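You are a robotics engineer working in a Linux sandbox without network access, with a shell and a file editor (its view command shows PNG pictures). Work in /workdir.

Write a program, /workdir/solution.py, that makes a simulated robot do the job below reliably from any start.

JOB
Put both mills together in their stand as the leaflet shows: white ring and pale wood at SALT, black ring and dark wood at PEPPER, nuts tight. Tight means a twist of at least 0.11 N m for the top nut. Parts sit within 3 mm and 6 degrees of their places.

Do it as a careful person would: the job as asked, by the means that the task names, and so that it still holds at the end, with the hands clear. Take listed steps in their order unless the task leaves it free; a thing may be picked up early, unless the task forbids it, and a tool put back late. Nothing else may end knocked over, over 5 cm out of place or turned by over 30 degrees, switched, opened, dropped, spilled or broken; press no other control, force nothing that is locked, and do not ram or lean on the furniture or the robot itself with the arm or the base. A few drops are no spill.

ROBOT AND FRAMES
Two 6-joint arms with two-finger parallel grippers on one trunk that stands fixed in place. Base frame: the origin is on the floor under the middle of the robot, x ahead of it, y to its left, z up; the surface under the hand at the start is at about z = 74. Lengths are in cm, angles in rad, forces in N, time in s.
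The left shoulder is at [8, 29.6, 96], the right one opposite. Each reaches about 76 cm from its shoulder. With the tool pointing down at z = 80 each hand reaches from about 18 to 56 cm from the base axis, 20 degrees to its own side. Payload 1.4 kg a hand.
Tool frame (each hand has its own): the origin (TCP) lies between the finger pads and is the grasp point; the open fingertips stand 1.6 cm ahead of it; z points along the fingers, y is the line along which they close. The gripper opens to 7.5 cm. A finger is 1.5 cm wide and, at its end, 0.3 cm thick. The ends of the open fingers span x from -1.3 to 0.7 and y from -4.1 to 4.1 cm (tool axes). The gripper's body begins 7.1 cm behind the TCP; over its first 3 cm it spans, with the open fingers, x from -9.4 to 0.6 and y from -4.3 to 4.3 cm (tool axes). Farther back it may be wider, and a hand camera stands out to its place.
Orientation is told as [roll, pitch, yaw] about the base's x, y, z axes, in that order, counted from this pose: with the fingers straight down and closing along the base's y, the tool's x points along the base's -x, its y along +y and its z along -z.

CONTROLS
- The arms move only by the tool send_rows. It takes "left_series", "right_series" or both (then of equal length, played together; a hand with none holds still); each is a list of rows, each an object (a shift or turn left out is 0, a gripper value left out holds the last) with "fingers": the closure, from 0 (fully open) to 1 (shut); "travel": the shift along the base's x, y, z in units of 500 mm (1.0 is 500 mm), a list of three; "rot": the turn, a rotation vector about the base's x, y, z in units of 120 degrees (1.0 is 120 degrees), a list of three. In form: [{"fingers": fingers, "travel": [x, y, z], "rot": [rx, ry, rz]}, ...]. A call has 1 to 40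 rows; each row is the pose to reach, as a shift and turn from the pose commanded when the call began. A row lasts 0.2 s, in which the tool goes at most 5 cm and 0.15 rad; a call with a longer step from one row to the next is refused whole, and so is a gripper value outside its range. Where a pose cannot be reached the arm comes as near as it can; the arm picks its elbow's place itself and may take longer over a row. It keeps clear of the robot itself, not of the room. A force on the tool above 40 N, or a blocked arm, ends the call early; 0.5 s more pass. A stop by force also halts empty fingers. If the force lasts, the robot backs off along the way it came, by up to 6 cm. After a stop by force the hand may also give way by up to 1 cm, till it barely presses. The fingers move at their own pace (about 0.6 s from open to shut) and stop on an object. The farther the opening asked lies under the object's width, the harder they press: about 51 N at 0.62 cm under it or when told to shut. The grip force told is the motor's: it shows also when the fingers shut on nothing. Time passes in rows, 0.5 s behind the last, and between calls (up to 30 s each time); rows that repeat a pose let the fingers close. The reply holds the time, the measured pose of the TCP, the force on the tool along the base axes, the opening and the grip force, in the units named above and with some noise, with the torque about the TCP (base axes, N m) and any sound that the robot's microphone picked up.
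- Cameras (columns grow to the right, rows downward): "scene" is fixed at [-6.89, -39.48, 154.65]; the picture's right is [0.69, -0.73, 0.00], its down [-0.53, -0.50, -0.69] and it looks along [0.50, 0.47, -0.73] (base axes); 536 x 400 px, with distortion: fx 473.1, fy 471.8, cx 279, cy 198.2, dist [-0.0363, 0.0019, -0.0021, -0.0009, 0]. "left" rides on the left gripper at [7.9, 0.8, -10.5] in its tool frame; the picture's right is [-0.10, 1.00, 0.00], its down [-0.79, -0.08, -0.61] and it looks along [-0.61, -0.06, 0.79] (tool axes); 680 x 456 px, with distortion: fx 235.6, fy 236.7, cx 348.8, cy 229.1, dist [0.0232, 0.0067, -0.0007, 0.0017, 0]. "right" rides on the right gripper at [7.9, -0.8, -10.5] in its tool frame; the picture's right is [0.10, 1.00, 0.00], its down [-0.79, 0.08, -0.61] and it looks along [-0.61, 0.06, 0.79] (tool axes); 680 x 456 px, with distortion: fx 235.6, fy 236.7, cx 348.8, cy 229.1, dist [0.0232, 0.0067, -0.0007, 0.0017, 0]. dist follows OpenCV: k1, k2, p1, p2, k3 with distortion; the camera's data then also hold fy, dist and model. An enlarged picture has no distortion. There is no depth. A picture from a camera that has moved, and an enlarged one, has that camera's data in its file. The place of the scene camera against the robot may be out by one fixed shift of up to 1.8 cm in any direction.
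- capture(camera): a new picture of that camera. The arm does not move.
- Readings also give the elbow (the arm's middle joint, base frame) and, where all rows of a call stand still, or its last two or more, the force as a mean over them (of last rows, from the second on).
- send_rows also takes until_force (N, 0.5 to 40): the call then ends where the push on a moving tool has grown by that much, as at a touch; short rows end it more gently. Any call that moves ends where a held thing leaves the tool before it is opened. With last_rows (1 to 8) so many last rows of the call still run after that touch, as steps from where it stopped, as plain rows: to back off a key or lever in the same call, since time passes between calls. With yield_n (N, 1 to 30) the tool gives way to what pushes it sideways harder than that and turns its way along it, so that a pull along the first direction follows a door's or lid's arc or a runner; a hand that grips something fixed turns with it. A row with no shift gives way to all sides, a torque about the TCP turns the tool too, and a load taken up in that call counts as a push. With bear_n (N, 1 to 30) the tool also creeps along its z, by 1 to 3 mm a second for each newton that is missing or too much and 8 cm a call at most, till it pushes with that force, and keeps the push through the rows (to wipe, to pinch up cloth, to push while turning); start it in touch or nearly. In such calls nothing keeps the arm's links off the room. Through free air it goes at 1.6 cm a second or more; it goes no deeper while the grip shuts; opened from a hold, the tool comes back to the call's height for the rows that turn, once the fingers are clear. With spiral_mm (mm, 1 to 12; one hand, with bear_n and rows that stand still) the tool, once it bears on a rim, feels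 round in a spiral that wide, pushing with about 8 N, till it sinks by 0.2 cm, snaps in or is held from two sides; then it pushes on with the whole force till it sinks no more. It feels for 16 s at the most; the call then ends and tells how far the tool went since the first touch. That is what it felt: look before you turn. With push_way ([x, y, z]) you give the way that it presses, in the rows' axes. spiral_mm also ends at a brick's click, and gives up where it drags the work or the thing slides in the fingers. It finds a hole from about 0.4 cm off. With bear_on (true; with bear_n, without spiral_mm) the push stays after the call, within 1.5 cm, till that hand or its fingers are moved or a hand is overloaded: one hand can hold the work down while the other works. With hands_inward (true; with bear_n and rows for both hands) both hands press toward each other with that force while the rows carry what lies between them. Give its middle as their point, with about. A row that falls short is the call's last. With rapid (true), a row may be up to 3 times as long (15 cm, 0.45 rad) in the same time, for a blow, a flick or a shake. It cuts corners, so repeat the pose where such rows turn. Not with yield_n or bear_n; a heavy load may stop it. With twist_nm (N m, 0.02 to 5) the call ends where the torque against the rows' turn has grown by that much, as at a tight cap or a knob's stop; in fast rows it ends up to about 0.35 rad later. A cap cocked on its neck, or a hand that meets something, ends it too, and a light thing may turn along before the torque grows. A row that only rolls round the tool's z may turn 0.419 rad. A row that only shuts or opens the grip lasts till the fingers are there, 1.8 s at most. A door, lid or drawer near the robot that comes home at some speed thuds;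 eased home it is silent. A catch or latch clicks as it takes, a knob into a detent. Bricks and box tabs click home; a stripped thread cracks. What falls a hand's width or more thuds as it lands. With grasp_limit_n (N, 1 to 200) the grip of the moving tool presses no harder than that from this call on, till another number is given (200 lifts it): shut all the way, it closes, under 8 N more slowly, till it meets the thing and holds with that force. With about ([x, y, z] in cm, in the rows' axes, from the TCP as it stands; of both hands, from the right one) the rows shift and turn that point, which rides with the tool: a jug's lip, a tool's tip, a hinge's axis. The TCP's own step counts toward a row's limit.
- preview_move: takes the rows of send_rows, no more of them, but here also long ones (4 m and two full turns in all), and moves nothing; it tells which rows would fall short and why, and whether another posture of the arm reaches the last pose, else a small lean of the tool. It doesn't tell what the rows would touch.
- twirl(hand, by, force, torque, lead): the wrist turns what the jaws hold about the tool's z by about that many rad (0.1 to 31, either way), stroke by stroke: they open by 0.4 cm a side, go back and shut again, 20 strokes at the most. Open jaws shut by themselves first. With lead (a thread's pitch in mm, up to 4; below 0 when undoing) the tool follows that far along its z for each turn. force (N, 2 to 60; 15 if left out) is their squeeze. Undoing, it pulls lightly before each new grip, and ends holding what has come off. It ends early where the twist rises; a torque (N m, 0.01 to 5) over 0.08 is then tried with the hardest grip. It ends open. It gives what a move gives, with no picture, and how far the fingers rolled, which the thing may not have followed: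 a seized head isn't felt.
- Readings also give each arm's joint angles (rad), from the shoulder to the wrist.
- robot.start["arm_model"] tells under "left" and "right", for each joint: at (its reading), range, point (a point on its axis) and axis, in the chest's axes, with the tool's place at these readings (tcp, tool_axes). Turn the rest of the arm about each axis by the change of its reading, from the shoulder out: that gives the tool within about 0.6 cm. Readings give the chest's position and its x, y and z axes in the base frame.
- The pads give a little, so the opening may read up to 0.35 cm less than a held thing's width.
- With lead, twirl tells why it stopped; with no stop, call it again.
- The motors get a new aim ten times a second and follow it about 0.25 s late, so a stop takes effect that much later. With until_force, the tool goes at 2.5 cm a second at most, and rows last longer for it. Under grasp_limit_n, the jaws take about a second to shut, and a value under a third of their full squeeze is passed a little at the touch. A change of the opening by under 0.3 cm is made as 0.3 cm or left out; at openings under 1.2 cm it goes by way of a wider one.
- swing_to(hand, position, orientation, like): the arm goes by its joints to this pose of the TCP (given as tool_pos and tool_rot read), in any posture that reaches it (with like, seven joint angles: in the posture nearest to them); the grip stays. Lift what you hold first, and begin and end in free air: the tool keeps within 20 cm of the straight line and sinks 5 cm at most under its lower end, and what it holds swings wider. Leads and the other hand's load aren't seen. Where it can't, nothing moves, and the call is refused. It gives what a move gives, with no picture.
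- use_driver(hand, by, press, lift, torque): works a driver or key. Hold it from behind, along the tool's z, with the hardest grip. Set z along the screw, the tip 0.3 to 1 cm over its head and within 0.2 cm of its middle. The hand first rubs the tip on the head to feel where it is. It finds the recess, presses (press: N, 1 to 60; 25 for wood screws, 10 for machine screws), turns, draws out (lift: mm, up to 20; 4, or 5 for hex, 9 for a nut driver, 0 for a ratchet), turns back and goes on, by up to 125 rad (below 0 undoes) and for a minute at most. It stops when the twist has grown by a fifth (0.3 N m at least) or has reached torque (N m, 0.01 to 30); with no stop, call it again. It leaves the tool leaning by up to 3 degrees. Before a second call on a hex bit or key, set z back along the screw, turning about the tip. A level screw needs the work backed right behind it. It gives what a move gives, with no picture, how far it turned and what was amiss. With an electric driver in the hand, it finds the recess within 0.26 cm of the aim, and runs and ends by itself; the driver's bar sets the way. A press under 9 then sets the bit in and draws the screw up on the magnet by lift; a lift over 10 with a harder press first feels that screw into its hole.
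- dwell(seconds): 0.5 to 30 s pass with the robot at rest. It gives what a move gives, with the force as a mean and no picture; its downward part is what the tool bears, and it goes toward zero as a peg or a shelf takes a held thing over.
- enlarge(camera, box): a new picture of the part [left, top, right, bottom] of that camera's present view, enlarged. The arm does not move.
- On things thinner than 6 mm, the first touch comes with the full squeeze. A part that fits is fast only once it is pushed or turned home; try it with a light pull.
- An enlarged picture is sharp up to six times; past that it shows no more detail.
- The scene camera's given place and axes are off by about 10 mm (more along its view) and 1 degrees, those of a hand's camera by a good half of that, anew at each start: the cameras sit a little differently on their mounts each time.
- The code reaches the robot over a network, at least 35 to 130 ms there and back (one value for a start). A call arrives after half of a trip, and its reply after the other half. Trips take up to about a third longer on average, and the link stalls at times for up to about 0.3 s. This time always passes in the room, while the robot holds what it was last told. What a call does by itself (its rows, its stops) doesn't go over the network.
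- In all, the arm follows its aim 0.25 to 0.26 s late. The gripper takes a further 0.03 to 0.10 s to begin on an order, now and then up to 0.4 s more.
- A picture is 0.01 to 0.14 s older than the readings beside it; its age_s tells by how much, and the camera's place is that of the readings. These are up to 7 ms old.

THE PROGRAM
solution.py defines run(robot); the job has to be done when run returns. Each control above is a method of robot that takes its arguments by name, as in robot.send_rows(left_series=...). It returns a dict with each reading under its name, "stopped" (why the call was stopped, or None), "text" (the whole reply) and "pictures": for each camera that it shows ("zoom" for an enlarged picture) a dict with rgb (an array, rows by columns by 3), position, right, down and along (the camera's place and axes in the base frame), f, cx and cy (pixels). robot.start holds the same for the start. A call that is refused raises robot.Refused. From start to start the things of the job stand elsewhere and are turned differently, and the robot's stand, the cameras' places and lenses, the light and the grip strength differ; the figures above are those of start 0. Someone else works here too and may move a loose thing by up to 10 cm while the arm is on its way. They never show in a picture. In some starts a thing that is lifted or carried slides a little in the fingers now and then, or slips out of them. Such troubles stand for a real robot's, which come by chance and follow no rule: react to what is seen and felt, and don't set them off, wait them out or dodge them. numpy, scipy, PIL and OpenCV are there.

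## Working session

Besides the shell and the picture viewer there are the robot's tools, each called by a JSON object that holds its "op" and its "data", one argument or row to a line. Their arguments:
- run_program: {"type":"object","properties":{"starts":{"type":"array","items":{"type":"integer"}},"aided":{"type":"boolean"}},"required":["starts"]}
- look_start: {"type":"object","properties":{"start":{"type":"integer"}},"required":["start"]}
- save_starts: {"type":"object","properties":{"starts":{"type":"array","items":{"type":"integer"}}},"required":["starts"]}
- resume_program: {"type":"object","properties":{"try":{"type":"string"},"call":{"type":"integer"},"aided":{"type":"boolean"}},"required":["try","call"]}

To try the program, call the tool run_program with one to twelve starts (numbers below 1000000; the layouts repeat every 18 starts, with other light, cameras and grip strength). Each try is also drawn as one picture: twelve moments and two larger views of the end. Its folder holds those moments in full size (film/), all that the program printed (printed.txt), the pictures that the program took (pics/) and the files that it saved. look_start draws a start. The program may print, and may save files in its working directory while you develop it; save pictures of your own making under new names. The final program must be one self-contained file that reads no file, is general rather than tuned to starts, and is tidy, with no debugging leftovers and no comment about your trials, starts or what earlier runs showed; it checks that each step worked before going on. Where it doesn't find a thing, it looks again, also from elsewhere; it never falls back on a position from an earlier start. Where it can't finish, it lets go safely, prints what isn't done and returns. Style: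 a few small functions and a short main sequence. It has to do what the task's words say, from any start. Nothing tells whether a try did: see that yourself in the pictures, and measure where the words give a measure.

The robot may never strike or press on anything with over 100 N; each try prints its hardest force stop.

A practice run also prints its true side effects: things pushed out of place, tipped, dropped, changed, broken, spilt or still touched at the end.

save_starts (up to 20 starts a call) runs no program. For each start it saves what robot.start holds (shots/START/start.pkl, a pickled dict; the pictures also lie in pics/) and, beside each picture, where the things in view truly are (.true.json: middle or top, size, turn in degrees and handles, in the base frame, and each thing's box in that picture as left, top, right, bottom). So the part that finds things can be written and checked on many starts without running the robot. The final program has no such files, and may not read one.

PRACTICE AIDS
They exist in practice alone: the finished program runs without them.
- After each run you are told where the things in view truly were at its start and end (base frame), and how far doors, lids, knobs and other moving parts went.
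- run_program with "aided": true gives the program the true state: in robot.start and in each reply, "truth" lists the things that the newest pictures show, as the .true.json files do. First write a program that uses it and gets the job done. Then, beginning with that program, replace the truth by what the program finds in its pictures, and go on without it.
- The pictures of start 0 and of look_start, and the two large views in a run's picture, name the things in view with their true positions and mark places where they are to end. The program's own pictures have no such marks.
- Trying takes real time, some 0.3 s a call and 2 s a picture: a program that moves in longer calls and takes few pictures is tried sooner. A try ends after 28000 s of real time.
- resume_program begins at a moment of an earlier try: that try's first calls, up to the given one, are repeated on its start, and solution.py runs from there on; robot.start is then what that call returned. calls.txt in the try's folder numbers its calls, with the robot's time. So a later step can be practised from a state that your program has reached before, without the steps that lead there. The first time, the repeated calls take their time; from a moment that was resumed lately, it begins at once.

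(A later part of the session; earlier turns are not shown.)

```bash
cd /workdir && cat src/50_plan.py src/60_parts.py src/70_bench.py src/80_job.py
```

```text
# ---------------------------------------------------------------- keeping clear of things

def hand_balls(width):
    """Balls (x, y, z, radius in the tool's frame) that cover the fingers, the gripper's body and the camera."""
    fingers, balls = Fingers(width), []
    for z in (1.45, 0.4, -0.8, -2.0, -3.3, -4.6, -5.8):
        back, thickness = fingers.back(z), fingers.thickness(z)
        faces = fingers.half + np.array([0.15, thickness - 0.15] if thickness > 0.6 else [thickness / 2])
        balls.append(grid(np.linspace(0.47, back + 0.15, int(2 - back / 1.4)), np.r_[faces, -faces], [z], [0.15]))
    balls += [grid(np.linspace(-9, 0.2, 7), np.linspace(-4.2, 4.2, 7), [-6.7], [0.4]),
              grid(np.linspace(-8.2, -0.6, 3), np.linspace(-3.2, 3.2, 3), [-8.6], [1.6]),
              grid([-4.39], [0], [-12.5, -15.5, -18.5], [3.6]),
              grid([0.5, 2.5, 4.5, 6.5], [0], [-11.7], [1.1]),
              grid([8.6], [-0.8, 0.8], [-11.4], [1.6])]
    return np.vstack(balls)


def arm_balls(side, q):
    """Balls along the forearm and the wrist."""
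    elbow, wrist, swivel = (frame[..., None, :3, 3] for frame in joint_frames(side, q)[2:5])
    centres = np.concatenate([elbow + (wrist - elbow) * np.linspace(0, 1, 6)[:, None], swivel], -2)
    return np.concatenate([centres, np.full(centres.shape[:-1] + (1,), 4.5)], -1)


def placed_balls(poses, balls):
    centres = carry(poses, balls[:, :3])
    return np.concatenate([centres, np.broadcast_to(balls[:, 3:], centres.shape[:-1] + (1,))], -1)


def block(T, half):
    """A box about the pose T as planes (outward normal, distance)."""
    normals = np.vstack([T[:3, :3].T, -T[:3, :3].T])
    return np.c_[normals, normals @ T[:3, 3] + np.r_[half, half]]


BEAM = block(shift(4.75, 0, 81), (11.75, 45.5, 7))


class Obstacles:
    """Upright posts (x, y, radius, top), convex blocks, balls and the table."""

    def __init__(self, posts, blocks, balls):
        self.posts, self.blocks, self.balls = np.reshape(posts, (-1, 4)), blocks, np.reshape(balls, (-1, 4))

    def distance(self, balls):
        """The least gap for each set of balls. The table is known so well that it needs hardly any."""
        centres, radii = balls[..., :3].astype(np.float32), balls[..., 3]
        gap = np.full(radii.shape, np.inf)
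        for x, y, radius, top in self.posts:
            beside, above = np.hypot(centres[..., 0] - x, centres[..., 1] - y) - radius, centres[..., 2] - top
            gap = np.minimum(gap, np.where((beside > 0) & (above > 0), np.hypot(beside, above), np.maximum(beside, above)))
        for planes in self.blocks:
            gap = np.minimum(gap, (centres @ planes[:, :3].T - planes[:, 3]).max(-1))
        low, high = centres.reshape(-1, 3).min(0), centres.reshape(-1, 3).max(0)
        for ball in self.balls:
            if norm(np.clip(ball[:3], low, high) - ball[:3]) < ball[3] + 12:
                gap = np.minimum(gap, norm(centres - ball[:3], axis=-1) - ball[3])
        over_table = centres[..., 2] - radii - TABLE
        return np.minimum(gap - radii, np.where(over_table > 0.15, over_table + 2.5, over_table)).min(-1)


def joint_room(arm, poses):
    """Joint angles for the poses, and how far these are from the arm's limits (about in cm; negative: beyond)."""
    q, stretch = joint_angles(arm.side, arm.as_read(poses))
    return q, np.minimum(stretch - 0.3, 15 * (np.minimum(q - JOINT_LOW, JOINT_HIGH - q).min(-1) - 0.04))


def clearance(arm, poses, balls, obstacles, q=None):
    q = joint_angles(arm.side, poses)[0] if q is None else q
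    return obstacles.distance(np.concatenate([placed_balls(poses, balls), arm_balls(arm.side, q)], -2))


def swing(arm, start, end, step=1.5):
    """Poses from start (left out) to end with the joints turning evenly."""
    q = arm.joints_for(np.array([start, end]))
    fine = q[0] + np.linspace(0, 1, 13)[:, None] * (q[1] - q[0])
    tools = joint_frames(arm.side, fine)[-1]
    legs = displacement(tools[:-1], tools[1:])
    count = int(12 * max(norm(legs[:, :3], axis=1).max() / step, norm(legs[:, 3:], axis=1).max() / (0.035 * step))) + 1
    q = q[0] + np.linspace(0, 1, count + 1)[1:, None] * (q[1] - q[0])
    return arm.pose_at(q)


def stopovers(arm, T):
    """The pose T and poses in reach above it and towards the shoulder."""
    back = unit((SHOULDERS[arm.side] - T[:3, 3]) * [1, 1, 0])
    heights = [T[2, 3] + 5] + [z for z in (92, 98, 104, 110) if z > T[2, 3] + 7]
    steps = np.array([np.r_[back * pull + UP * (z - T[2, 3]), 0, 0, 0] for z in heights for pull in (0, 5, 12, 22)])
    poses = displaced(T, steps)
    return [T, *poses[joint_room(arm, poses)[1] > 0]]


def find_way(arm, goal, balls, obstacles):
    """A clear way from the tool's pose to the goal as a list of corners, or None."""
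    start = arm.pose
    ends = np.array([start, goal])
    at_ends, known = clearance(arm, ends, balls, obstacles), {}
    outs, ins = stopovers(arm, start), stopovers(arm, goal)

    def is_clear(a, b, margin):
        key = (a.tobytes(), b.tobytes())
        if key not in known:
            poses = swing(arm, a, b)
            away = norm(poses[:, None, :3, 3] - ends[:, :3, 3], axis=-1)
            known[key] = clearance(arm, poses, balls, obstacles), (at_ends - 0.25 + 0.1 * away).min(1)
        gaps, near_ends = known[key]
        return np.all(gaps >= np.minimum(margin, near_ends))

    ways = sorted(([start, a, b, goal] for a in outs for b in ins),
                  key=lambda way: norm(np.diff([T[:3, 3] for T in way], axis=0), axis=1).sum())
    for margin in (3.0, 1.2):
        for way in ways:
            if all(is_clear(way[k], way[k + 1], margin) for k in (0, 2, 1)):
                return [T for k, T in enumerate(way) if k == 0 or T is not way[k - 1]]
    return None


def travel(arm, goal, balls, obstacles):
    """Goes to the goal round the obstacles; tells whether it got there."""
    way = find_way(arm, goal, balls, obstacles)
    if way is None:
        return False
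    legs = [swing(arm, a, b, 3.0 if norm(a[:3, 3] - b[:3, 3]) > 12 else 2.0) for a, b in zip(way, way[1:])]
    return not arm.follow(np.concatenate([np.concatenate([leg, leg[-1:]]) for leg in legs])[:-1])


# ---------------------------------------------------------------- the parts and the ways to hold them

class Kind:
    """A kind of part. It is held at grip_height over its foot by the point grip_point of the tool, with the
    fingers at one of the tilts. Three heights of its foot in the mill: at entry it meets the mill, at gate
    it has to go into a close fit, and at seat it is home."""

    def __init__(self, name, shape, grip_height, grip_point, width, force, tilts, entry, gate, seat):
        self.name, self.shape, self.width, self.force = name, shape, width, force
        self.grip_height, self.grip_point, self.tilts = grip_height, np.array(grip_point), rad(tilts)
        self.entry, self.gate, self.seat = entry, gate, seat
        self.opening = min(FULL_OPENING, width + 2.4)
        heights = np.linspace(0, shape.height, int(shape.height / 0.8) + 1)
        self.balls = np.array([[0, 0, z, np.interp(z, *shape.profile.T[::-1])] for z in heights])

    def grip_pose(self, tilt):
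        """The part's pose in the tool's frame; the fingers head along the part's x."""
        return inv(hand_pose(UP * self.grip_height, 0.0, tilt) @ shift(*-self.grip_point))


TIP = 90.4
KINDS = SPINDLES, RINGS, BARRELS, HEADS, NUTS = (
    Kind("spindle", SPINDLE, 9.5, (-0.2, 0, 0.3), 0.5, 30, (40, 30, 50, 20, 58), 76.0, 76.0, 75.2),
    Kind("ring", RING, 1.2, (0, 0, 1.0), 3.65, 15, (45, 38, 30, 49), TIP, None, 76.3),
    Kind("barrel", BARREL, 8.8, (-0.4, 0, 0.0), 4.9, 30, (45, 52, 38, 58, 30, 20), TIP, 77.9, 76.0),
    Kind("head", HEAD, 2.3, (-0.2, 0, 0.4), 5.1, 25, (38, 45, 30, 20, 50), TIP, TIP, 85.0),
    Kind("nut", NUT, 1.15, (0, 0, 0.9), 2.07, 15, (25, 32, 18, 38, 44, 48), TIP, TIP, 89.4))
BACK_OFF = 5.5
HEADINGS = rad(np.arange(-75, 76, 7.5))


class Part:
    """A part, with the pose of its foot. mill is None until it has been put into one."""

    def __init__(self, kind, pale, pose):
        self.kind, self.pale, self.pose, self.mill = kind, pale, pose, None

    @property
    def foot(self):
        return self.pose[:3, 3]

    @property
    def middle(self):
        return carry(self.pose, self.kind.shape.middle[None])[0]

    def posts(self):
        centres = carry(self.pose, self.kind.balls[:, :3])
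        if self.pose[2, 2] < 0.97:
            return [[x, y, r, z + r] for (x, y, z), r in zip(centres[::2], self.kind.balls[::2, 3])]
        x, y, z = self.foot
        if self.kind is SPINDLES:
            return [[x, y, 1.75, z + 2.9], [x, y, 0.4, z + SPINDLE.height]]
        return [[x, y, self.kind.shape.radius, z + self.kind.shape.height]]


def bearing(arm, point):
    return np.arctan2(*(point - SHOULDERS[arm.side])[1::-1])


def yaw_of(T):
    return np.arctan2(T[..., 1, 0], T[..., 0, 0])


def upright(foot, yaw):
    return shift(*np.moveaxis(np.asarray(foot, float), -1, 0)) @ spin(2, yaw)


def ease(arm, poses, opening, obstacles):
    """How easy it is to take the tool through each row of poses and to back off from the last with open fingers,
    judged by the gaps to things and to the arm's limits; negative where it can't be done."""
    poses = np.concatenate([poses, poses[:, -1:] @ shift(z=-BACK_OFF * np.array([0.5, 1]))], 1)
    q, room = joint_room(arm, poses)
    room, score = room.min(1), np.full(len(poses), -9.0)
    fine = room > 0
    if fine.any():
        gaps = clearance(arm, poses[fine], hand_balls(opening), obstacles, q[fine]).min(1)
        score[fine] = 0.6 + 0.3 * np.minimum(room[fine], 2) + np.where(gaps > 0.45, np.minimum(gaps, 2.5), -9.0)
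    return score - 0.5 * np.minimum(q[:, 0, 5] ** 2, 2)


# ---------------------------------------------------------------- the bench

class Trouble(Exception):
    """A step did not work."""


class Mill:
    def __init__(self, name, pale, socket):
        self.name, self.pale, self.socket, self.parts = name, pale, socket, {}


class Bench:
    """The robot and all that is known about the things on the table."""

    def __init__(self, robot):
        self.link = Link(robot)
        self.arms = [Arm(self.link, side) for side in SHOULDERS]
        self.mills = [Mill("salt", True, STAND.SOCKETS[0]), Mill("pepper", False, STAND.SOCKETS[1])]
        self.parts, self.stand, self.leaflet = [], None, block(shift(100, 0, TABLE), (20, 100, 27))

    def other(self, arm):
        return self.arms[arm is self.arms[0]]

    def socket(self, mill):
        return carry(self.stand, mill.socket[None])[0]

    def standing(self):
        return [part for part in self.parts if all(part is not arm.held for arm in self.arms)]

    def obstacles(self, without=(), arm_at=None):
        """The things on the table, and the arm and its pose given as arm_at."""
        balls = []
        if arm_at:
            arm, poses = arm_at[0], np.reshape(arm_at[1], (-1, 4, 4))
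            hand = np.array([[0, 0, -1, 4.5], [-4.4, 0, -8, 7.5], [-4.4, 0, -16, 4.5], [7, 0, -11.4, 3.5]])
            if arm.held:
                hand = np.vstack([hand, placed_balls(arm.grip_pose, arm.held.kind.balls[::2])])
            balls = np.concatenate([arm_balls(arm.side, joint_angles(arm.side, poses)[0]), placed_balls(poses, hand)], 1)
        if not self.parts:
            return Obstacles([], [block(shift(50, 0, TABLE), (80, 100, 16))], balls)
        posts = [post for part in self.standing() if part not in without for post in part.posts()]
        return Obstacles(posts, [BEAM, self.leaflet, block(self.stand @ shift(z=-1), (*STAND.HALF, 1))], balls)

    def go(self, arm, goal):
        balls, other = hand_balls(arm.width), self.other(arm)
        if arm.held:
            balls = np.vstack([balls, placed_balls(arm.grip_pose, arm.held.kind.balls[1:])])
        if not travel(arm, goal, balls, self.obstacles(arm_at=(other, other.pose))):
            raise Trouble(f"the {arm.side} arm did not get through")

    def park(self, arm):
        goal = over_table(arm, 45, 30, 101, 8)
        if norm(displacement(arm.pose, goal)[:3]) > 3:
            self.go(arm, goal)

    def hiders(self, view, but):
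        """The fingers and the parts that may stand in the way of the view."""
        near = [(part.kind.shape, part.pose) for part in self.parts if part is not but
                and view.shows(view.project(part.middle[None]), -300)[0]]
        return near + [(Fingers(arm.width), arm.pose) for arm in self.arms]


def over_table(arm, outward, reach, z, tilt):
    """The tool's pose at that reach from the shoulder, swung outward by so many degrees."""
    heading = rad(outward) * np.sign(SHOULDERS[arm.side][1])
    return hand_pose(np.r_[SHOULDERS[arm.side][:2] + reach * np.array([np.cos(heading), np.sin(heading)]), z],
                     heading, rad(tilt))


def watching_pose(bench, worker, poses, points):
    """A pose from which the other hand sees the points from the side while the worker goes through the poses."""
    arm, point = bench.other(worker), np.mean(points, 0)
    aim, distance, dip, pan, nod = np.random.default_rng(0).uniform(
        [-np.pi, 20, 0.05, -0.25, -0.45], [np.pi, 45, 0.7, 0.25, -0.1], (4000, 5)).T
    eyes = point - distance[:, None] * np.c_[np.cos(aim) * np.cos(dip), np.sin(aim) * np.cos(dip), -np.sin(dip)]
    tools = hand_pose(eyes, aim + pan, np.pi / 2 - dip - rad(37.5) - nod) @ shift(*-arm.mount[:3, 3])
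    q, room = joint_room(arm, tools)
    across = abs(wrap(aim - np.arctan2(poses[0][1, 2], poses[0][0, 2]))) - np.pi / 2
    score = np.where(room > 1, -(across / 0.5) ** 2 - distance / 15 - (dip / 0.45) ** 2, -np.inf)
    best = np.argsort(-score)[:min(250, np.sum(room > 1))]
    gaps = clearance(arm, tools[best], hand_balls(arm.width), bench.obstacles(arm_at=(worker, poses)), q[best])
    sights = [p + unit(eyes[best] - p)[:, None] * np.arange(4.0, 20)[:, None] for p in points]
    sights = np.concatenate([np.concatenate(sights, 1), np.zeros((len(best), 16 * len(points), 1))], -1)
    score = score[best] + 3 * np.minimum(gaps - 4, 0) + 2 * np.minimum(bench.obstacles().distance(sights) - 1, 0)
    return tools[best[score.argmax()]] if len(best) and gaps[score.argmax()] > 2 else None


# ---------------------------------------------------------------- measuring parts

def measure(bench, views, shape, pose, cov, but=None):
    """The pose of a shape that fits all views, and how well it fits the best of them."""
    quality = 0.0
    for view in views:
        fit = Fit(view, shape, pose, cov, bench.hiders(view, but))
        if fit.quality > 0.55:
            pose, cov = fit.pose, fit.cov + spread([0.012] * 3, [0.001] * 3)
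        quality = max(quality, fit.quality)
    return pose, quality


def loose_about(height, shifts, turns):
    """The uncertainty of a pose that may be shifted, and turned about a point at that height."""
    lever = adjoint(shift(z=height))
    return lever @ spread(shifts, turns) @ lever.T


def check_grip(bench, arm, views, play):
    """Measures how the part lies in the fingers."""
    part = arm.held
    cov = loose_about(part.kind.grip_height, [play] * 3, [play / 5, play / 5, play / 8])
    part.pose, quality = measure(bench, views, part.kind.shape, arm.pose @ arm.grip_pose, cov, part)
    if quality < 0.55 or abs(arm.width - part.kind.width) > 0.4:
        raise Trouble(f"the {part.kind.name} is not properly in the hand")
    arm.grip_pose = inv(arm.pose) @ part.pose


def look_at(arm, part, margin=3.0):
    return arm.look(part.middle, part.kind.shape.height + margin)


# ---------------------------------------------------------------- picking up

def pick_up(bench, arm, part, grip_pose, yaw):
    kind = part.kind
    arm.open_to(kind.opening)
    bench.go(arm, upright(part.foot, yaw) @ inv(grip_pose) @ shift(z=-BACK_OFF))
    for play, back in ((0.5, 1.0), (0.15, 0.0)):
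        cov = spread(play, play, 0.06, 0.003, 0.003, 0.03)
        part.pose, quality = measure(bench, [look_at(arm, part, 3 + 4 * play)], kind.shape, part.pose, cov, part)
        if quality < 0.6:
            raise Trouble(f"the {kind.name} is not where it was")
        goal = upright(part.foot, yaw) @ inv(grip_pose) @ shift(z=-back)
        arm.move(goal)
    arm.settle(goal, kind.grip_point, 0.12)
    arm.grip(kind.force)
    held = part.pose if kind is SPINDLES else upright(part.foot, yaw)
    arm.held, arm.grip_pose = part, inv(arm.pose) @ held
    arm.move(shift(z=2.5) @ arm.pose)
    part.pose = arm.pose @ arm.grip_pose
    check_grip(bench, arm, [look_at(arm, part)], 0.15)


# ---------------------------------------------------------------- putting in

def holding(arm, foot, yaw):
    """The tool's pose that has the held part upright with its foot there."""
    return upright(foot, yaw) @ inv(arm.grip_pose)


def held_foot(arm):
    return (arm.pose @ arm.grip_pose)[:3, 3]


def find_gate(bench, mill, kind, views):
    """Where the foot of a part of this kind has to be as it goes into its close fit."""
    if kind is SPINDLES:
        stand, _ = measure(bench, views, STAND, bench.stand, spread([0.08] * 3, [0.002] * 3))
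        return carry(stand, mill.socket[None])[0]
    below = mill.parts[RINGS if kind is BARRELS else SPINDLES]
    cov = spread([0.08] * 3, [0.012, 0.012, 0.01])
    pose, _ = measure(bench, views, below.kind.shape, below.pose, cov, below)
    return carry(pose, UP[None] * below.kind.shape.height)[0]


def line_up(bench, arm, mill, yaw, gate):
    """Looks from both hands at the held part and at the place where it goes in; returns that place."""
    part = arm.held
    part.pose = arm.pose @ arm.grip_pose
    size = {BARRELS: 13, HEADS: 9}.get(part.kind, 7)
    views = [hand.look(gate + UP * (size / 2 - 3), size) for hand in (arm, bench.other(arm))]
    check_grip(bench, arm, views, 0.15)
    return find_gate(bench, mill, part.kind, views)


def dip(arm, depth):
    """Lowers the held part by the shoulder joint alone, which strays least."""
    lever = norm(held_foot(arm)[:2] - SHOULDERS[arm.side][:2]) - 2
    arm.drive(arm.joints + np.outer([0.4, 0.7, 1], [0, depth / lever, 0, 0, 0, 0]), touching=True)


def over(arm, gate, yaw, height):
    """The pose from which a dip by that height brings the held part's foot to the gate."""
    lever = norm(gate[:2] - SHOULDERS[arm.side][:2]) - 2
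    return arm.pose_at(arm.joints_for(holding(arm, gate, yaw)) - [0, height / lever, 0, 0, 0, 0])


def enter(bench, arm, mill, yaw):
    """Pecks till the held part has gone into its close fit; returns where that is."""
    kind = arm.held.kind
    gate = np.r_[bench.socket(mill)[:2], kind.gate]
    for attempt in range(8):
        arm.move(over(arm, gate, yaw, 0.9))
        arm.settle(over(arm, gate, yaw, 0.7), arm.grip_pose[:3, 3], 0.12)
        gate = line_up(bench, arm, mill, yaw, gate)
        arm.settle(over(arm, gate, yaw, 0.6), arm.grip_pose[:3, 3], 0.05)
        dip(arm, held_foot(arm)[2] - gate[2] + 0.6)
        if held_foot(arm)[2] > gate[2] - 0.3:
            dip(arm, 0.7)
        if held_foot(arm)[2] < gate[2] - 0.3:
            return gate
    raise Trouble(f"the {kind.name} would not go in")


def lower(arm, foot, yaw):
    """Lowers the held part straight down till its foot is at that point or something stops it."""
    while held_foot(arm)[2] > foot[2] + 0.1:
        before = held_foot(arm)[2]
        arm.move(holding(arm, np.r_[foot[:2], max(before - 1.5, foot[2] - 0.3)], yaw), 0.5, touching=True)
        if held_foot(arm)[2] > before - 0.1:
            break


def let_go(arm):
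    arm.relax()
    arm.open_to(arm.held.kind.opening)
    arm.held = None
    arm.move(arm.pose @ shift(z=-BACK_OFF))


def lowest(kind, grip_pose):
    """How low the foot can be taken before the spindle's tip meets the gripper's body."""
    return max(kind.seat, TIP + 0.6 - (grip_pose[2, 3] - Fingers.BASE) / -grip_pose[2, 2]) if kind is RINGS else kind.seat


def put_in(bench, arm, mill, yaw):
    part, kind, watcher = arm.held, arm.held.kind, bench.other(arm)
    axis, low = bench.socket(mill)[:2], lowest(kind, arm.grip_pose)
    bench.go(arm, holding(arm, np.r_[axis, kind.entry + 2.0], yaw))
    poses = [holding(arm, np.r_[axis, z], yaw) for z in (kind.entry + 2.0, (kind.entry + low) / 2, low)]
    side = watching_pose(bench, arm, poses, [np.r_[axis, z] for z in ((kind.gate or TIP) + 0.5, kind.seat + 1.5)])
    if side is not None:
        bench.go(watcher, side)
    part.pose = arm.pose @ arm.grip_pose
    check_grip(bench, arm, [look_at(arm, part), look_at(watcher, part)], 0.3)
    if kind.entry != kind.gate:
        arm.move(holding(arm, np.r_[axis, kind.entry + 1.0], yaw))
        arm.settle(holding(arm, np.r_[axis, kind.entry + 1.0], yaw), arm.grip_pose[:3, 3], 0.15)
        lower(arm, np.r_[axis, kind.gate + 1.5 if kind.gate else low + 0.3], yaw)
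    if kind.gate:
        axis = enter(bench, arm, mill, yaw)[:2]
    if kind is NUTS:
        return axis
    lower(arm, np.r_[axis, low], yaw)
    let_go(arm)
    part.pose = upright(np.r_[axis, kind.seat], yaw)
    cov = loose_about(0, [0.12, 0.12, 0.5], [0.03] * 3)
    part.pose, quality = measure(bench, [look_at(watcher, part), look_at(arm, part)], kind.shape, part.pose, cov, part)
    part.mill, mill.parts[kind] = mill, part
    return quality


# ---------------------------------------------------------------- choosing

def plan_direct(bench, part, mill):
    """The easiest way to take the part to the mill with one grip: score, arm, grip pose and the two yaws."""
    kind, socket, best = part.kind, bench.socket(mill), (0.0, None)
    round_part, round_mill = bench.obstacles([part]), bench.obstacles([part, *mill.parts.values()])
    for arm in bench.arms:
        for rank, tilt in enumerate(kind.tilts):
            grip_pose = kind.grip_pose(tilt)
            takes, puts = bearing(arm, part.foot) + HEADINGS, bearing(arm, socket) + HEADINGS
            if kind is SPINDLES:
                puts = takes + yaw_of(bench.stand) - yaw_of(part.pose)
                puts = bearing(arm, socket) + wrap(puts - bearing(arm, socket), np.pi / 2)
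            feet = [np.r_[socket[:2], z] for z in np.linspace(kind.entry + 2, lowest(kind, grip_pose), 4)]
            put = ease(arm, upright(feet, puts[:, None]) @ inv(grip_pose), kind.opening, round_mill)
            take = ease(arm, upright([part.foot + 2.5 * UP, part.foot], takes[:, None]) @ inv(grip_pose), kind.opening, round_part)
            i, j = [np.minimum(take, put).argmax()] * 2 if kind is SPINDLES else (take.argmax(), put.argmax())
            score = min(take[i], put[j]) + 0.2 * max(take[i], put[j]) - 0.1 * rank
            if min(take[i], put[j]) > 0 and score > best[0]:
                best = score, (arm, grip_pose, takes[i], puts[j])
    return best
```

```bash
cd /workdir && cat dev/hooks.py dev/hooks2.py dev/e11.py dev/lib.py dev/fake.py dev/e6.py dev/plot.py mont.py
```

```text
# ======================= dev hooks
import pickle, time, traceback
np.set_printoptions(precision=2, suppress=True, linewidth=220)
LOG = []; _T0 = time.time(); _N = {'pic': 0, 'call': 0}; _LINK = []
_TXT = open('log.txt', 'w')
def dbg(*a):
    t = _LINK[0].now['clock'] if _LINK else 0
    print(f"[{_N['call']:4d} p{_N['pic']:3d} {t:6.1f}]", *a, file=_TXT, flush=True)
def save_log(): pickle.dump(LOG, open('log.pkl', 'wb'))
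_call = Link.call
def call(self, control, **a):
    if not _LINK: _LINK.append(self)
    r = _call(self, control, **a); _N['call'] += 1
    if control in ('enlarge', 'capture'): _N['pic'] += 1
    LOG.append(dict(kind='call', n=_N['call'], control=control, opts={k: v for k, v in a.items() if 'series' not in k},
                    now={k: v for k, v in r.items() if k not in ('pictures', 'arm_model')}))
    if r['stopped']: dbg('STOPPED', control, r['stopped'])
    for line in r['text'].split('\n'):
        if any(w in line.lower() for w in ('sound', 'thud', 'crack', 'click', 'short')): dbg('TEXT', line[:200])
    return r
Link.call = call
_view = View.__init__
def view_init(self, picture, pose, arm=None):
    _view(self, picture, pose, arm); self.index = _N['pic'] - 1
    LOG.append(dict(kind='view', index=self.index, pose=pose, truth=_LINK[0].now.get('truth') if _LINK else None,
                    **{k: getattr(self, k, None) for k in ('side', 'reading', 'slack', 'tool', 'width')}))
View.__init__ = view_init
def shape_name(s):
    if isinstance(s, Fingers): return ('Fingers', 2 * s.half)
    for k, v in globals().items():
        if v is s and k.isupper(): return k
    return None
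_fit = Fit.__init__
def fit_init(self, view, shape, T, cov, hiders=()):
    _fit(self, view, shape, T, cov, hiders)
    LOG.append(dict(kind='fit', index=view.index, cam=view.pose, shape=shape_name(shape), T=T, cov=cov, hiders=[(shape_name(h), p) for h, p in hiders],
                    pose=self.pose, post=self.cov, quality=self.quality, visible=self.visible))
Fit.__init__ = fit_init
def truth(word):
    return [t for t in (_LINK[0].now.get('truth') or []) if word in t['name']]
def guarded(f):
    def run(robot):
        try: f(robot)
        except Exception: dbg(traceback.format_exc()); print(traceback.format_exc()[-600:])
        finally: save_log(); dbg('real', time.time() - _T0)
    return run


# ======================= dev: truth-based set-up and tracing
def tr_of(word, near):
    c = truth(word)
    return min(c, key=lambda t: norm(np.array(t['centre']) - near)) if c else None
def tshow(part, tag, arm=None):
    P = arm.pose @ arm.grip_pose if arm and arm.held else part.pose; mid = carry(P, part.kind.shape.middle[None])[0]
    t = tr_of(part.kind.name, mid)
    s = f"{tag:10s} {part.kind.name} est {mid} ax {np.degrees(P[:2, 2])} yaw {np.degrees(yaw_of(P)):.1f}"
    if t: s += f" | truth {t['centre']} z {t['foot_top_z'][0]} yaw {t['yaw']} tilt {t['tilt']}"
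    if arm: s += f" | F {arm.read('ft_force')} Tz {arm.read('ft_torque')[2]} w {arm.width} ahead {np.round(arm.ahead * 1000).astype(int)}"
    dbg(s); return t
def tag(name, **k): [e for e in LOG if e['kind'] == 'view'][-1].update(tag=name, **k)
def traced(name, after):
    f = globals()[name]
    def g(*a, **k):
        n = _N['call']; r = f(*a, **k); after(r, _N['call'] - n, *a, **k); return r
    globals()[name] = g
_settle = Arm.settle
def settle(self, goal, point, within, tries=10):
    n = _N['call']; r = _settle(self, goal, point, within, tries); off = displacement(self.pose @ shift(*point), goal @ shift(*point))
    dbg('   settle', r, _N['call'] - n, 'calls; off mm', off[:3] * 10, 'deg', np.degrees(off[3:])); return r
Arm.settle = settle
traced('measure', lambda r, n, bench, views, shape, pose, cov, but=None: dbg('   measure', shape_name(shape), 'p', [v.index for v in views], 'q', np.round([e['quality'] for e in LOG if e['kind'] == 'fit'][-len(views):], 2), 'change mm', displacement(pose, r[0])[:3] * 10, np.degrees(displacement(pose, r[0])[3:])))
traced('check_grip', lambda r, n, bench, arm, *a: tshow(arm.held, 'grip', arm))
traced('dip', lambda r, n, arm, depth: (tshow(arm.held, 'dip', arm), dbg('      foot', held_foot(arm))))
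traced('lower', lambda r, n, arm, *a: tshow(arm.held, f'lower {n}', arm))
traced('find_gate', lambda r, n, *a: dbg('   gate', r))
traced('watching_pose', lambda r, n, *a: dbg('   watcher', None if r is None else r[:3, 3]))
def true_setup(robot):
    b = Bench(robot); _LINK.append(b.link); st = truth('stand')[0]; seen = {}
    def note():
        for t in truth(''):
            if t['name'].split()[-1] in [k.name for k in KINDS]: seen[(t['name'].split()[-1], round(t['centre'][0]), round(t['centre'][1]))] = t
    note()
    for arm in b.arms: b.park(arm)
    for arm in b.arms:
        b.go(arm, over_table(arm, 0, 40, 98, 10)); measure_mount(arm); arm.look(); note(); b.park(arm)
    cal = Calibration(b.arms, [*st['centre'][:2], rad(st['yaw'])]); cal.deviation[:3] = [.03, .03, .005]; cal.cov = spread(cal.deviation)
    for arm in b.arms:
        for T in calibration_poses(arm, cal.stand()[:3, 3], 8): b.go(arm, T); cal.observe(arm); note()
        b.park(arm)
    K = {k.name: k for k in KINDS}; b.stand = cal.stand()
    b.parts = [Part(K[n], None, upright([*t['centre'][:2], TABLE], rad(t['yaw']))) for (n, _, _), t in seen.items()]
    dbg(len(b.parts), 'parts'); return b
def turn_about(arm, P, angle, dz=0, **k):
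    n = int(abs(angle) / 0.1) + 1; T = arm.pose
    return arm.follow(np.array([shift(*P) @ shift(z=dz * s) @ spin(2, angle * s) @ shift(*-P) @ T for s in np.linspace(0, 1, n + 1)[1:]]), **k)
@guarded
def run(robot):
    b = true_setup(robot)
    mill = min(b.mills, key=lambda m: min(norm((b.socket(m) - a)[:2]) for a in SHOULDERS.values())); dbg('socket', b.socket(mill))
    for kind in KINDS:
        for _ in range(3):
            plans = [(plan_direct(b, p, mill), p) for p in b.parts if p.kind is kind and p.mill is None]
            (score, plan), part = max(plans, key=lambda p: p[0][0])
            if plan is None: dbg('no plan', kind.name); return
            arm, G, take, put = plan; dbg('PLAN', kind.name, arm.side, part.foot, np.degrees([np.arccos(-G[2, 2]), take, put]), score)
            try: pick_up(b, arm, part, G, take); break
            except Trouble as t:
                dbg('TROUBLE', t)
                if arm.held: return
                arm.look(); t = tr_of(kind.name, part.middle); part.pose = upright([*t['centre'][:2], TABLE], rad(t['yaw']))
        if kind is SPINDLES:
            put = put + yaw_of(part.pose) - take; put += wrap(yaw_of(b.stand) - put, np.pi / 2)
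        if kind is NUTS: dbg('CALL', _N['call']); put += rad(40)
        r = put_in(b, arm, mill, put); save_log()
        if kind is not NUTS:
            for p in mill.parts.values(): tshow(p, 'seated')
            b.park(b.other(arm)); b.park(arm)
    axis = r; P = np.r_[axis, 90]; o = b.other(arm); dbg('CALL', _N['call'])
    z = held_foot(arm)[2]
    for k in range(60):
        turn_about(arm, P, -rad(80), -0.2, touching=True); t = tshow(part, f'stroke {k}', arm); z = held_foot(arm)[2]
        dbg('      torque', arm.read('ft_torque'))
        arm.relax(); arm.open_to(3.4); t = tshow(part, 'open', arm)
        if k % 8 == 0: o.look(P, 7); tag('screw')
        if not t or t['foot_top_z'][0] < 85: break
        if k > 3 and abs(arm.link.now['clock']) and t['foot_top_z'][0] < 89.45: done = locals().get('done', 0) + 1
        else: done = 0
        if done > 4: break
        turn_about(arm, P, rad(80)); arm.settle(holding(arm, np.r_[axis, t['foot_top_z'][0]], put), arm.grip_pose[:3, 3], 0.1); arm.grip(12)
    let_go(arm)
    for p in mill.parts.values(): tshow(p, 'end')
import glob,json,pickle,sys,os,time
for f in sorted(glob.glob('/workdir/src/*.py')): exec(compile(open(f).read(),f,'exec'))
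np.set_printoptions(precision=2, suppress=True, linewidth=220)
def load_pic(f):
    c=json.load(open(f[:-4]+'.json')); c['rgb']=cv2.imread(f)[:,:,::-1]; return c
def load_view(f,pose=None):
    c=load_pic(f); return View(c,camera_pose(c) if pose is None else pose)
def draw(view,items,z=1):
    im=cv2.resize(view.rgb.astype(np.uint8)[:,:,::-1].copy(),None,fx=z,fy=z,interpolation=cv2.INTER_CUBIC)
    for shape,T,col,*h in items:
        tr=Trace(view,shape,T,h[0] if h else ())
        for u,v in tr.pixels: cv2.circle(im,(int(((u+.5)*z-.5)*16),int(((v+.5)*z-.5)*16)),14,col,-1,cv2.LINE_AA,4)
    return im
def label(im,t):
    for k,l in enumerate(t.split('\n')):
        cv2.putText(im,l,(4,16+18*k),0,0.55,(0,0,0),3,cv2.LINE_AA); cv2.putText(im,l,(4,16+18*k),0,0.55,(0,255,255),1,cv2.LINE_AA)
    return im
def sheet(ims,out,cols=3,scale=1.0):
    ims=[cv2.resize(i,None,fx=scale,fy=scale,interpolation=cv2.INTER_AREA) if scale!=1 else i for i in ims]
    h=max(i.shape[0] for i in ims); w=max(i.shape[1] for i in ims); rows=-(-len(ims)//cols)
    S=np.zeros((rows*h,cols*w,3),np.uint8)
    for k,i in enumerate(ims): S[k//cols*h:k//cols*h+i.shape[0],k%cols*w:k%cols*w+i.shape[1]]=i
    cv2.imwrite(out,S)
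from scipy.spatial import cKDTree
def measured_edges(view,shape,T,width=2.0,hiders=()):
    tr=Trace(view,shape,T,hiders); where,st=tr.peaks(view,int(3*width+2))
    w=st*np.exp(-0.5*(where/width)**2); j=w.argmax(1); i=np.arange(len(j)); k=w[i,j]>0.25
    return (tr.pixels+where[i,j][:,None]*tr.normals)[k],tr.normals[k]
def edge_res(view,shape,T,px,nn):
    eye=carry(inv(T),view.eye[None])[0]; sc=view.f/norm(eye-shape.middle)
    P,Tg,_=shape.edges(eye,1.5/sc); W=carry(T,P); u=view.project(W); a=unit(view.project(W+1e-3*Tg@T[:3,:3].T)-u); n=a[:,::-1]*[1,-1]
    f=lambda u,n:np.c_[u,4*(n[:,0]**2-n[:,1]**2),8*n[:,0]*n[:,1]]
    j=cKDTree(f(u,n)).query(f(px,nn))[1]; sg=np.sign((n[j]*nn).sum(1))
    return ((px-u[j])*n[j]).sum(1)*sg,sc
def fit_shape(make,x0,sd,obs,rounds=4,widths=(3,2,1.5,1.2)):
    """obs: list of [view,T,cov,hiders]; Schur-complement Gauss-Newton"""
    x=np.array(x0,float); x0=x.copy(); sd=np.array(sd,float)*np.ones(len(x)); T0=[o[1].copy() for o in obs]
    for w in widths:
        E=[measured_edges(o[0],make(x),o[1],w,o[3]) for o in obs]
        for it in range(2):
            H=np.diag(1/sd**2); g=-(x-x0)/sd**2; back=[]; allr=[]
            shapes=[make(x+np.eye(len(x))[k]*0.004) for k in range(len(x))]; sh=make(x)
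            for o,(px,nn),t0 in zip(obs,E,T0):
                v,T,cov=o[:3]
                if len(px)<10: back.append(None); continue
                r,sc=edge_res(v,sh,T,px,nn); allr.append(r)
                A=np.stack([(edge_res(v,s,T,px,nn)[0]-r)/0.004 for s in shapes],-1); A=np.clip(A,-3*sc,3*sc)
                B=np.stack([(edge_res(v,sh,T@from_twist(d*5e-4),px,nn)[0]-r)/5e-4 for d in np.eye(6)],-1)
                wt=1/(1+(r/(w/2))**2)/0.7**2
                Hb=(B.T*wt)@B+inv(cov); gb=-(B.T*wt)@r-inv(cov)@to_twist(inv(t0)@T); C=(A.T*wt)@B
                H+=(A.T*wt)@A-C@inv(Hb)@C.T; g+=-(A.T*wt)@r-C@inv(Hb)@gb; back.append((Hb,gb,C))
            dx=np.linalg.solve(H,g); x+=dx
            for o,b in zip(obs,back):
                if b: o[1]=o[1]@from_twist(np.linalg.solve(b[0],b[1]-b[2].T@dx))
        print('w',w,'med',np.median(abs(np.concatenate(allr))).round(3),np.round(x,3).tolist())
    print('sd',np.sqrt(np.diag(inv(H))).round(3).tolist())
    return x
class Run:
    def __init__(s,d):
        s.d=d if d.startswith('/') else '/workdir/runs/'+d; s.log=pickle.load(open(s.d+'/log.pkl','rb'))
        s.files=[f for f in sorted(glob.glob(s.d+'/pics/*.png'),key=lambda f:int(os.path.basename(f).split('_')[0])) if not os.path.basename(f).startswith('000')]
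        s.views={e['index']:e for e in s.log if e['kind']=='view'}; s.fits=[e for e in s.log if e['kind']=='fit']
    def view(s,i,pose=None):
        e=s.views[i]; v=load_view(s.files[i],e['pose'] if pose is None else pose)
        for k in ('side','reading','slack','tool','width','index','truth'): setattr(v,k,e[k])
        return v
    def show(s,e,z=1,extra=()):
        v=s.view(e['index'],e['cam']); h=[(get_shape(n),p) for n,p in e['hiders']]; sh=get_shape(e['shape'])
        return label(draw(v,[(sh,e['T'],(255,200,0),h),(sh,e['pose'],(0,0,255),h),*extra],z),f"{s.d[-12:]} p{e['index']} {e['shape']} q{e['quality']:.2f} v{e['visible']:.2f}")
def get_shape(n): return Fingers(n[1]) if isinstance(n,tuple) else globals()[n]
"""Kinematic stand-in for the robot: checks that a program runs (no physics, blank pictures)."""
import pickle,json,numpy as np,sys,os
from scipy.spatial.transform import Rotation as Rot
class Fake:
    class Refused(Exception): pass
    def __init__(s,n):
        s.start=pickle.load(open(f'/workdir/shots/{n}/start.pkl','rb')); s.start['truth']=json.load(open(f'/workdir/shots/{n}/pics/000_scene.true.json'))['things']
        s.r={k:v for k,v in s.start.items() if k!='pictures'}
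    def send_rows(s,left_series=None,right_series=None,**k):
        for h,rows in (('left',left_series),('right',right_series)):
            if not rows: continue
            assert len(rows)<=40
            t=np.array([[0]*3]+[r['travel'] for r in rows])*50; w=Rot.from_rotvec(np.array([[0]*3]+[r['rot'] for r in rows])*np.radians(120))
            assert np.linalg.norm(np.diff(t,axis=0),axis=1).max()<5 and (w[1:]*w[:-1].inv()).magnitude().max()<0.15
            s.r[h+'_tool_pos']=list(s.r[h+'_tool_pos']+t[-1]); s.r[h+'_tool_rot']=list((w[-1]*Rot.from_euler('xyz',s.r[h+'_tool_rot'])).as_euler('xyz'))
            if 'fingers' in rows[-1]: s.r[h+'_width']=s.r[h+'_width']-2.4 if 'grasp_limit_n' in k else 7.5*(1-rows[-1]['fingers'])
            s.r['clock']+=0.2*len(rows)+.5
        return dict(s.r,pictures={})
    def enlarge(s,camera,box):
        p=dict(s.start['pictures'][camera]); z=680/(box[2]-box[0]); p.update(f=p['f']*z,cx=(p['cx']-box[0])*z,cy=(p['cy']-box[1])*z)
        return dict(s.r,pictures={'zoom':p})
    def swing_to(s,**k): return dict(s.r,pictures={})
    def dwell(s,seconds): return dict(s.r,pictures={})
os.makedirs('/workdir/tmp/fake',exist_ok=True); os.chdir('/workdir/tmp/fake')
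g={}; exec(compile(open('/workdir/solution.py').read(),'solution.py','exec'),g); m=g['measure']; g['measure']=lambda *a,**k:(m(*a,**k)[0],1.0); g['run'](Fake(int(sys.argv[1])))
def polar(side, heading, reach, z, aim, tilt):
    s = 1 if side == 'left' else -1
    h = s * rad(heading)
    return hand_pose([6 + reach * np.cos(h), 30 * s + reach * np.sin(h), z], h + s * rad(aim), rad(tilt))
@guarded
def run(robot):
    link = Link(robot); _LINK.append(link); arms = [Arm(link, s) for s in ('left', 'right')]
    st = truth('stand')[0]
    sky = Obstacles([], [block(shift(50, 0, 74), (80, 100, 16))], [])
    def go(arm, T):
        if not travel(arm, T, hand_balls(7.5), sky): dbg('no way', T[:3, 3])
    for arm in arms: go(arm, polar(arm.side, 40, 30, 99, 0, 5))
    for arm in arms:
        go(arm, polar(arm.side, 0, 34, 98, 0, 0))
        measure_mount(arm); dbg(arm.side, 'mount', to_twist(arm.mount @ inv(arm.given_mount)), arm.mount[:3, 3] - arm.given_mount[:3, 3])
        arm.open_to(0)
        for heading, reach, z, tilt in ((-40, 32, 100, 0), (-32, 48, 101, 20), (0, 48, 101, 20), (5, 28, 100, -4), (32, 48, 101, 20), (50, 28, 100, -4)):
            go(arm, polar(arm.side, heading, reach, z, 0, tilt))
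            for box in ([20, 0, 390, 248], [300, 0, 670, 248]):
                View(link.call('enlarge', camera=arm.side, box=box)['pictures']['zoom'], arm.pose @ arm.mount, arm); LOG[-1]['tag'] = 'survey'
        go(arm, polar(arm.side, 40, 30, 99, 0, 5))
    cal = Calibration(arms, [*st['centre'][:2], rad(st['yaw'])]); cal.deviation[:3] = [.03, .03, .005]; cal.cov = spread(cal.deviation)
    for arm in arms:
        for T in calibration_poses(arm, cal.stand()[:3, 3], 12):
            go(arm, T); before = arm.pose; ok = cal.observe(arm)
            d = displacement(before, arm.pose); f = [e for e in LOG if e['kind'] == 'fit'][-1]
            dbg(arm.side, ok, 'q %.2f vis %.2f' % (f['quality'], f['visible']), 'innov mm', to_twist(inv(before) @ f['pose'] @ inv(cal.stand()) @ arm.pose)[:3] * 10, d[:3] * 10, np.degrees(d[3:]))
        dbg(arm.errors[:3], np.degrees(arm.errors[3:16]), arm.errors[16:19], np.degrees(arm.errors[19:]))
        go(arm, polar(arm.side, 40, 30, 99, 0, 5))
    LOG.append(dict(kind='cal', x=cal.x, cov=cal.cov, sights=cal.sights, mounts={a.side: (a.mount, a.given_mount) for a in arms}))
import cv2,numpy as np
COL=[(0,0,220),(0,150,0),(220,0,0),(0,140,255),(180,0,180),(120,120,0),(0,0,0),(128,128,128)]
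def panel(series,title='',w=440,h=220,xr=None,yr=None,line=True):
    im=np.full((h,w,3),255,np.uint8); X=np.concatenate([np.asarray(s[0],float) for s in series]); Y=np.concatenate([np.asarray(s[1],float) for s in series])
    x0,x1=xr or (X.min(),X.max()); y0,y1=yr or (Y.min(),Y.max()); x1+=1e-9;y1+=1e-9
    P=lambda x,y:np.c_[30+(np.asarray(x)-x0)/(x1-x0)*(w-40),h-14-(np.asarray(y)-y0)/(y1-y0)*(h-34)].astype(np.int32)
    if y0<0<y1: cv2.polylines(im,[P([x0,x1],[0,0])],False,(200,200,200))
    if x0<0<x1: cv2.polylines(im,[P([0,0],[y0,y1])],False,(200,200,200))
    for k,s in enumerate(series):
        p=P(s[0],s[1]); c=COL[k%8]
        if line: cv2.polylines(im,[p],False,c,1,cv2.LINE_AA)
        for q in p: cv2.circle(im,tuple(map(int,q)),2,c,-1)
    for t,o in ((title,(40,12)),('%.3g'%y1,(0,24)),('%.3g'%y0,(0,h-16)),('%.3g'%x0,(28,h-2)),('%.3g'%x1,(w-40,h-2))): cv2.putText(im,t,o,0,0.38,(0,0,0),1,cv2.LINE_AA)
    return im
import sys
from PIL import Image, ImageDraw
def mont(files, out, cols=2, scale=1.0, label=True):
    ims=[Image.open(f).convert('RGB') if isinstance(f,str) else f for f in files]
    ims=[im.resize((int(im.width*scale),int(im.height*scale)),Image.LANCZOS) if scale!=1 else im for im in ims]
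    w=max(i.width for i in ims);h=max(i.height for i in ims)
    rows=(len(ims)+cols-1)//cols
    M=Image.new('RGB',(w*cols,h*rows))
    d=ImageDraw.Draw(M)
    for k,im in enumerate(ims):
        M.paste(im,((k%cols)*w,(k//cols)*h))
        if label and isinstance(files[k],str): d.text(((k%cols)*w+3,(k//cols)*h+3),files[k][-34:],fill=(255,255,0))
    M.save(out)
if __name__=='__main__':
    mont(sys.argv[4:],sys.argv[1],int(sys.argv[2]),float(sys.argv[3]))
```

View /workdir/start0/pics/000_scene.png

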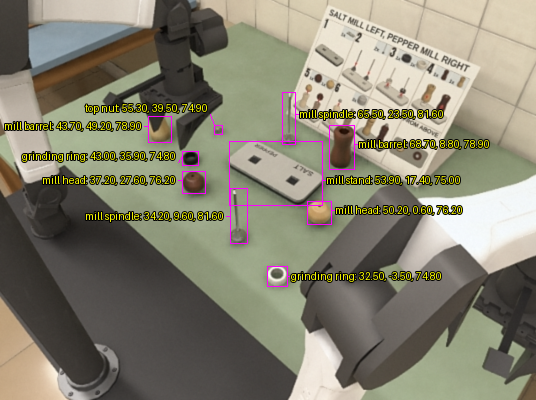

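```bash
cd /workdir/runs/014_start5 && ls && ls film && cat printed.txt | tail -20 && grep -n "stroke\|open " log.txt | cut -c1-200 | head -24
```

```text
calls.txt
film
film.png
log.pkl
log.txt
pics
printed.txt
solution.py
00_0s.png
01_27s.png
02_70s.png
03_105s.png
04_153s.png
05_189s.png
06_266s.png
07_336s.png
08_465s.png
09_579s.png
10_755s.png
11_797s.png
104:[ 226 p 65  356.4] stroke 0   nut est [41.31  6.02 90.86] ax [-0.23  1.68] yaw 2.1 | truth [41.3, 6.0, 91.0] z 90.0 yaw 121.0 tilt 4 | F [-0.9, -8.2, -2.8] Tz 0.95 w 2.14 ahead [ 12   3  11   4   
106:[ 228 p 65  358.6] open       nut est [41.16  5.61 90.77] ax [0.27 3.23] yaw 3.2 | truth [40.4, 6.2, 90.9] z 90.0 yaw 121.0 tilt 2 | F [0.1, -2.1, -1.3] Tz 0.3 w 3.35 ahead [  2  -9  20 -12  -3 -2
108:[ 234 p 66  369.5] stroke 1   nut est [41.13  6.32 91.06] ax [-0.24  0.12] yaw 2.4 | truth [41.2, 6.3, 90.9] z 90.0 yaw 42.0 tilt 3 | F [-2.1, -7.4, -1.0] Tz 0.9 w 2.09 ahead [  8   0  23  -6  -3 
110:[ 236 p 66  371.6] open       nut est [41.12  6.01 91.1 ] ax [-0.16  1.31] yaw 3.3 | truth [40.4, 6.7, 90.9] z 90.0 yaw 42.0 tilt 0 | F [-0.7, -2.7, -0.9] Tz 0.34 w 3.38 ahead [  1  -7  16  -9   0
112:[ 243 p 66  384.0] stroke 2   nut est [40.88  6.26 90.82] ax [0.02 0.9 ] yaw 2.5 | truth [41.0, 6.2, 90.9] z 90.0 yaw -35.0 tilt 2 | F [-1.9, -9.6, -0.1] Tz 0.92 w 2.05 ahead [  7  10   5   4  -5 
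114:[ 245 p 66  386.0] open       nut est [40.84  5.96 90.84] ax [-0.05  1.91] yaw 3.7 | truth [40.4, 6.5, 90.9] z 90.0 yaw -34.0 tilt 1 | F [0.4, -0.9, -0.1] Tz 0.35 w 3.37 ahead [  0  -1   3   1  -2
116:[ 251 p 66  397.6] stroke 3   nut est [41.08  6.12 91.08] ax [0.01 0.32] yaw 2.1 | truth [41.1, 6.1, 90.9] z 89.9 yaw -109.0 tilt 3 | F [-2.6, -8.2, 0.6] Tz 0.85 w 2.05 ahead [  9   4  17  -7  -6 
118:[ 253 p 66  399.6] open       nut est [41.    5.89 91.11] ax [0.26 1.24] yaw 3.1 | truth [40.4, 6.4, 90.9] z 89.9 yaw -108.0 tilt 1 | F [-2.0, -3.4, -1.3] Tz 0.33 w 3.37 ahead [  2  -5  11  -7  -4
120:[ 260 p 66  412.1] stroke 4   nut est [40.91  5.97 90.77] ax [0.02 1.84] yaw 2.0 | truth [41.0, 5.9, 90.9] z 89.9 yaw 179.0 tilt 3 | F [-2.6, -9.2, 0.4] Tz 0.95 w 2.09 ahead [  7  -6  33 -26   6 -
122:[ 262 p 66  414.1] open       nut est [40.88  5.6  90.8 ] ax [0.04 3.19] yaw 3.1 | truth [40.7, 6.2, 90.9] z 89.9 yaw -180.0 tilt 2 | F [-2.9, -6.0, -2.9] Tz 0.32 w 3.4 ahead [  0  -6  14  -8   0 
124:[ 267 p 66  425.2] stroke 5   nut est [41.25  6.07 91.07] ax [-0.38  0.93] yaw 2.3 | truth [41.2, 6.0, 90.9] z 89.9 yaw 106.0 tilt 4 | F [2.4, -1.6, 0.4] Tz 0.81 w 2.05 ahead [  9   5  14  -1   1 
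126:[ 269 p 66  427.1] open       nut est [41.18  5.76 91.06] ax [-0.18  2.03] yaw 3.3 | truth [40.4, 6.4, 90.8] z 89.9 yaw 107.0 tilt 1 | F [-3.6, -5.5, -2.7] Tz 0.3 w 3.37 ahead [  1  -3   7  -4  -2
128:[ 276 p 66  439.5] stroke 6   nut est [41.08  5.9  90.68] ax [-0.24  1.06] yaw 1.7 | truth [41.0, 5.9, 90.8] z 89.9 yaw 32.0 tilt 4 | F [-2.4, -8.6, 0.1] Tz 0.8 w 2.09 ahead [  6  12   5  -6   1 -
130:[ 278 p 66  441.5] open       nut est [40.97  5.51 90.74] ax [-0.15  2.15] yaw 2.7 | truth [40.5, 6.1, 90.8] z 89.9 yaw 33.0 tilt 2 | F [1.1, 0.2, 0.8] Tz 0.19 w 3.38 ahead [  2   0   2  -1  -4 -1
132:[ 282 p 66  451.3] stroke 7   nut est [40.81  6.03 90.69] ax [0.07 1.58] yaw 2.5 | truth [40.8, 6.0, 90.8] z 89.8 yaw -38.0 tilt 3 | F [3.1, -1.0, 1.0] Tz 0.85 w 2.09 ahead [  8  11   4  -4   5 -7
134:[ 284 p 66  453.4] open       nut est [40.75  5.77 90.72] ax [0.26 2.61] yaw 3.6 | truth [40.4, 6.3, 90.8] z 89.8 yaw -37.0 tilt 2 | F [0.0, -1.4, -1.0] Tz 0.29 w 3.38 ahead [  2   0   1   1  -4 -
136:[ 289 p 66  464.1] stroke 8   nut est [41.07  6.13 90.8 ] ax [-0.73  1.23] yaw 2.6 | truth [41.0, 6.1, 90.8] z 89.8 yaw -109.0 tilt 3 | F [-3.2, -9.6, -0.4] Tz 0.88 w 2.05 ahead [  8  16  -6  11  
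138:[ 291 p 66  466.2] open       nut est [41.02  5.89 90.79] ax [-0.57  2.17] yaw 3.6 | truth [40.4, 6.4, 90.8] z 89.8 yaw -108.0 tilt 1 | F [-2.2, -2.7, -1.9] Tz 0.32 w 3.37 ahead [  1  -1   4   0  
140:[ 299 p 67  478.9] stroke 9   nut est [40.92  6.04 90.65] ax [-0.55  1.17] yaw 2.1 | truth [40.9, 6.0, 90.8] z 89.8 yaw 178.0 tilt 3 | F [3.0, -2.9, -0.1] Tz 0.87 w 2.07 ahead [  9  15  -5   8   1
142:[ 301 p 67  481.1] open       nut est [40.81  5.82 90.58] ax [-0.3   1.97] yaw 3.3 | truth [40.4, 6.4, 90.7] z 89.8 yaw 179.0 tilt 1 | F [-1.1, -3.9, -1.7] Tz 0.25 w 3.38 ahead [  0   2  -3   5  -
144:[ 307 p 67  492.7] stroke 10  nut est [41.1   6.05 90.76] ax [-0.9   0.85] yaw 1.9 | truth [41.1, 6.0, 90.8] z 89.8 yaw 107.0 tilt 3 | F [-2.1, -8.7, 0.3] Tz 0.84 w 2.07 ahead [  9  10   5   4  -3
146:[ 309 p 67  495.1] open       nut est [41.07  5.79 90.77] ax [-0.8   1.88] yaw 2.9 | truth [40.4, 6.4, 90.7] z 89.8 yaw 108.0 tilt 1 | F [-1.2, -4.9, -1.9] Tz 0.29 w 3.37 ahead [  2  -4   7  -2  -
148:[ 317 p 67  508.9] stroke 11  nut est [40.92  6.02 90.58] ax [-0.38  1.51] yaw 1.9 | truth [40.9, 5.9, 90.7] z 89.8 yaw 34.0 tilt 3 | F [-0.8, -6.7, 0.1] Tz 0.89 w 2.09 ahead [  8  13  -3   5   2 
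150:[ 319 p 67  510.9] open       nut est [40.86  5.8  90.56] ax [-0.26  2.35] yaw 3.1 | truth [40.4, 6.4, 90.7] z 89.8 yaw 35.0 tilt 1 | F [-0.5, -2.4, -0.9] Tz 0.32 w 3.38 ahead [  0  -1   3   1  -2
```

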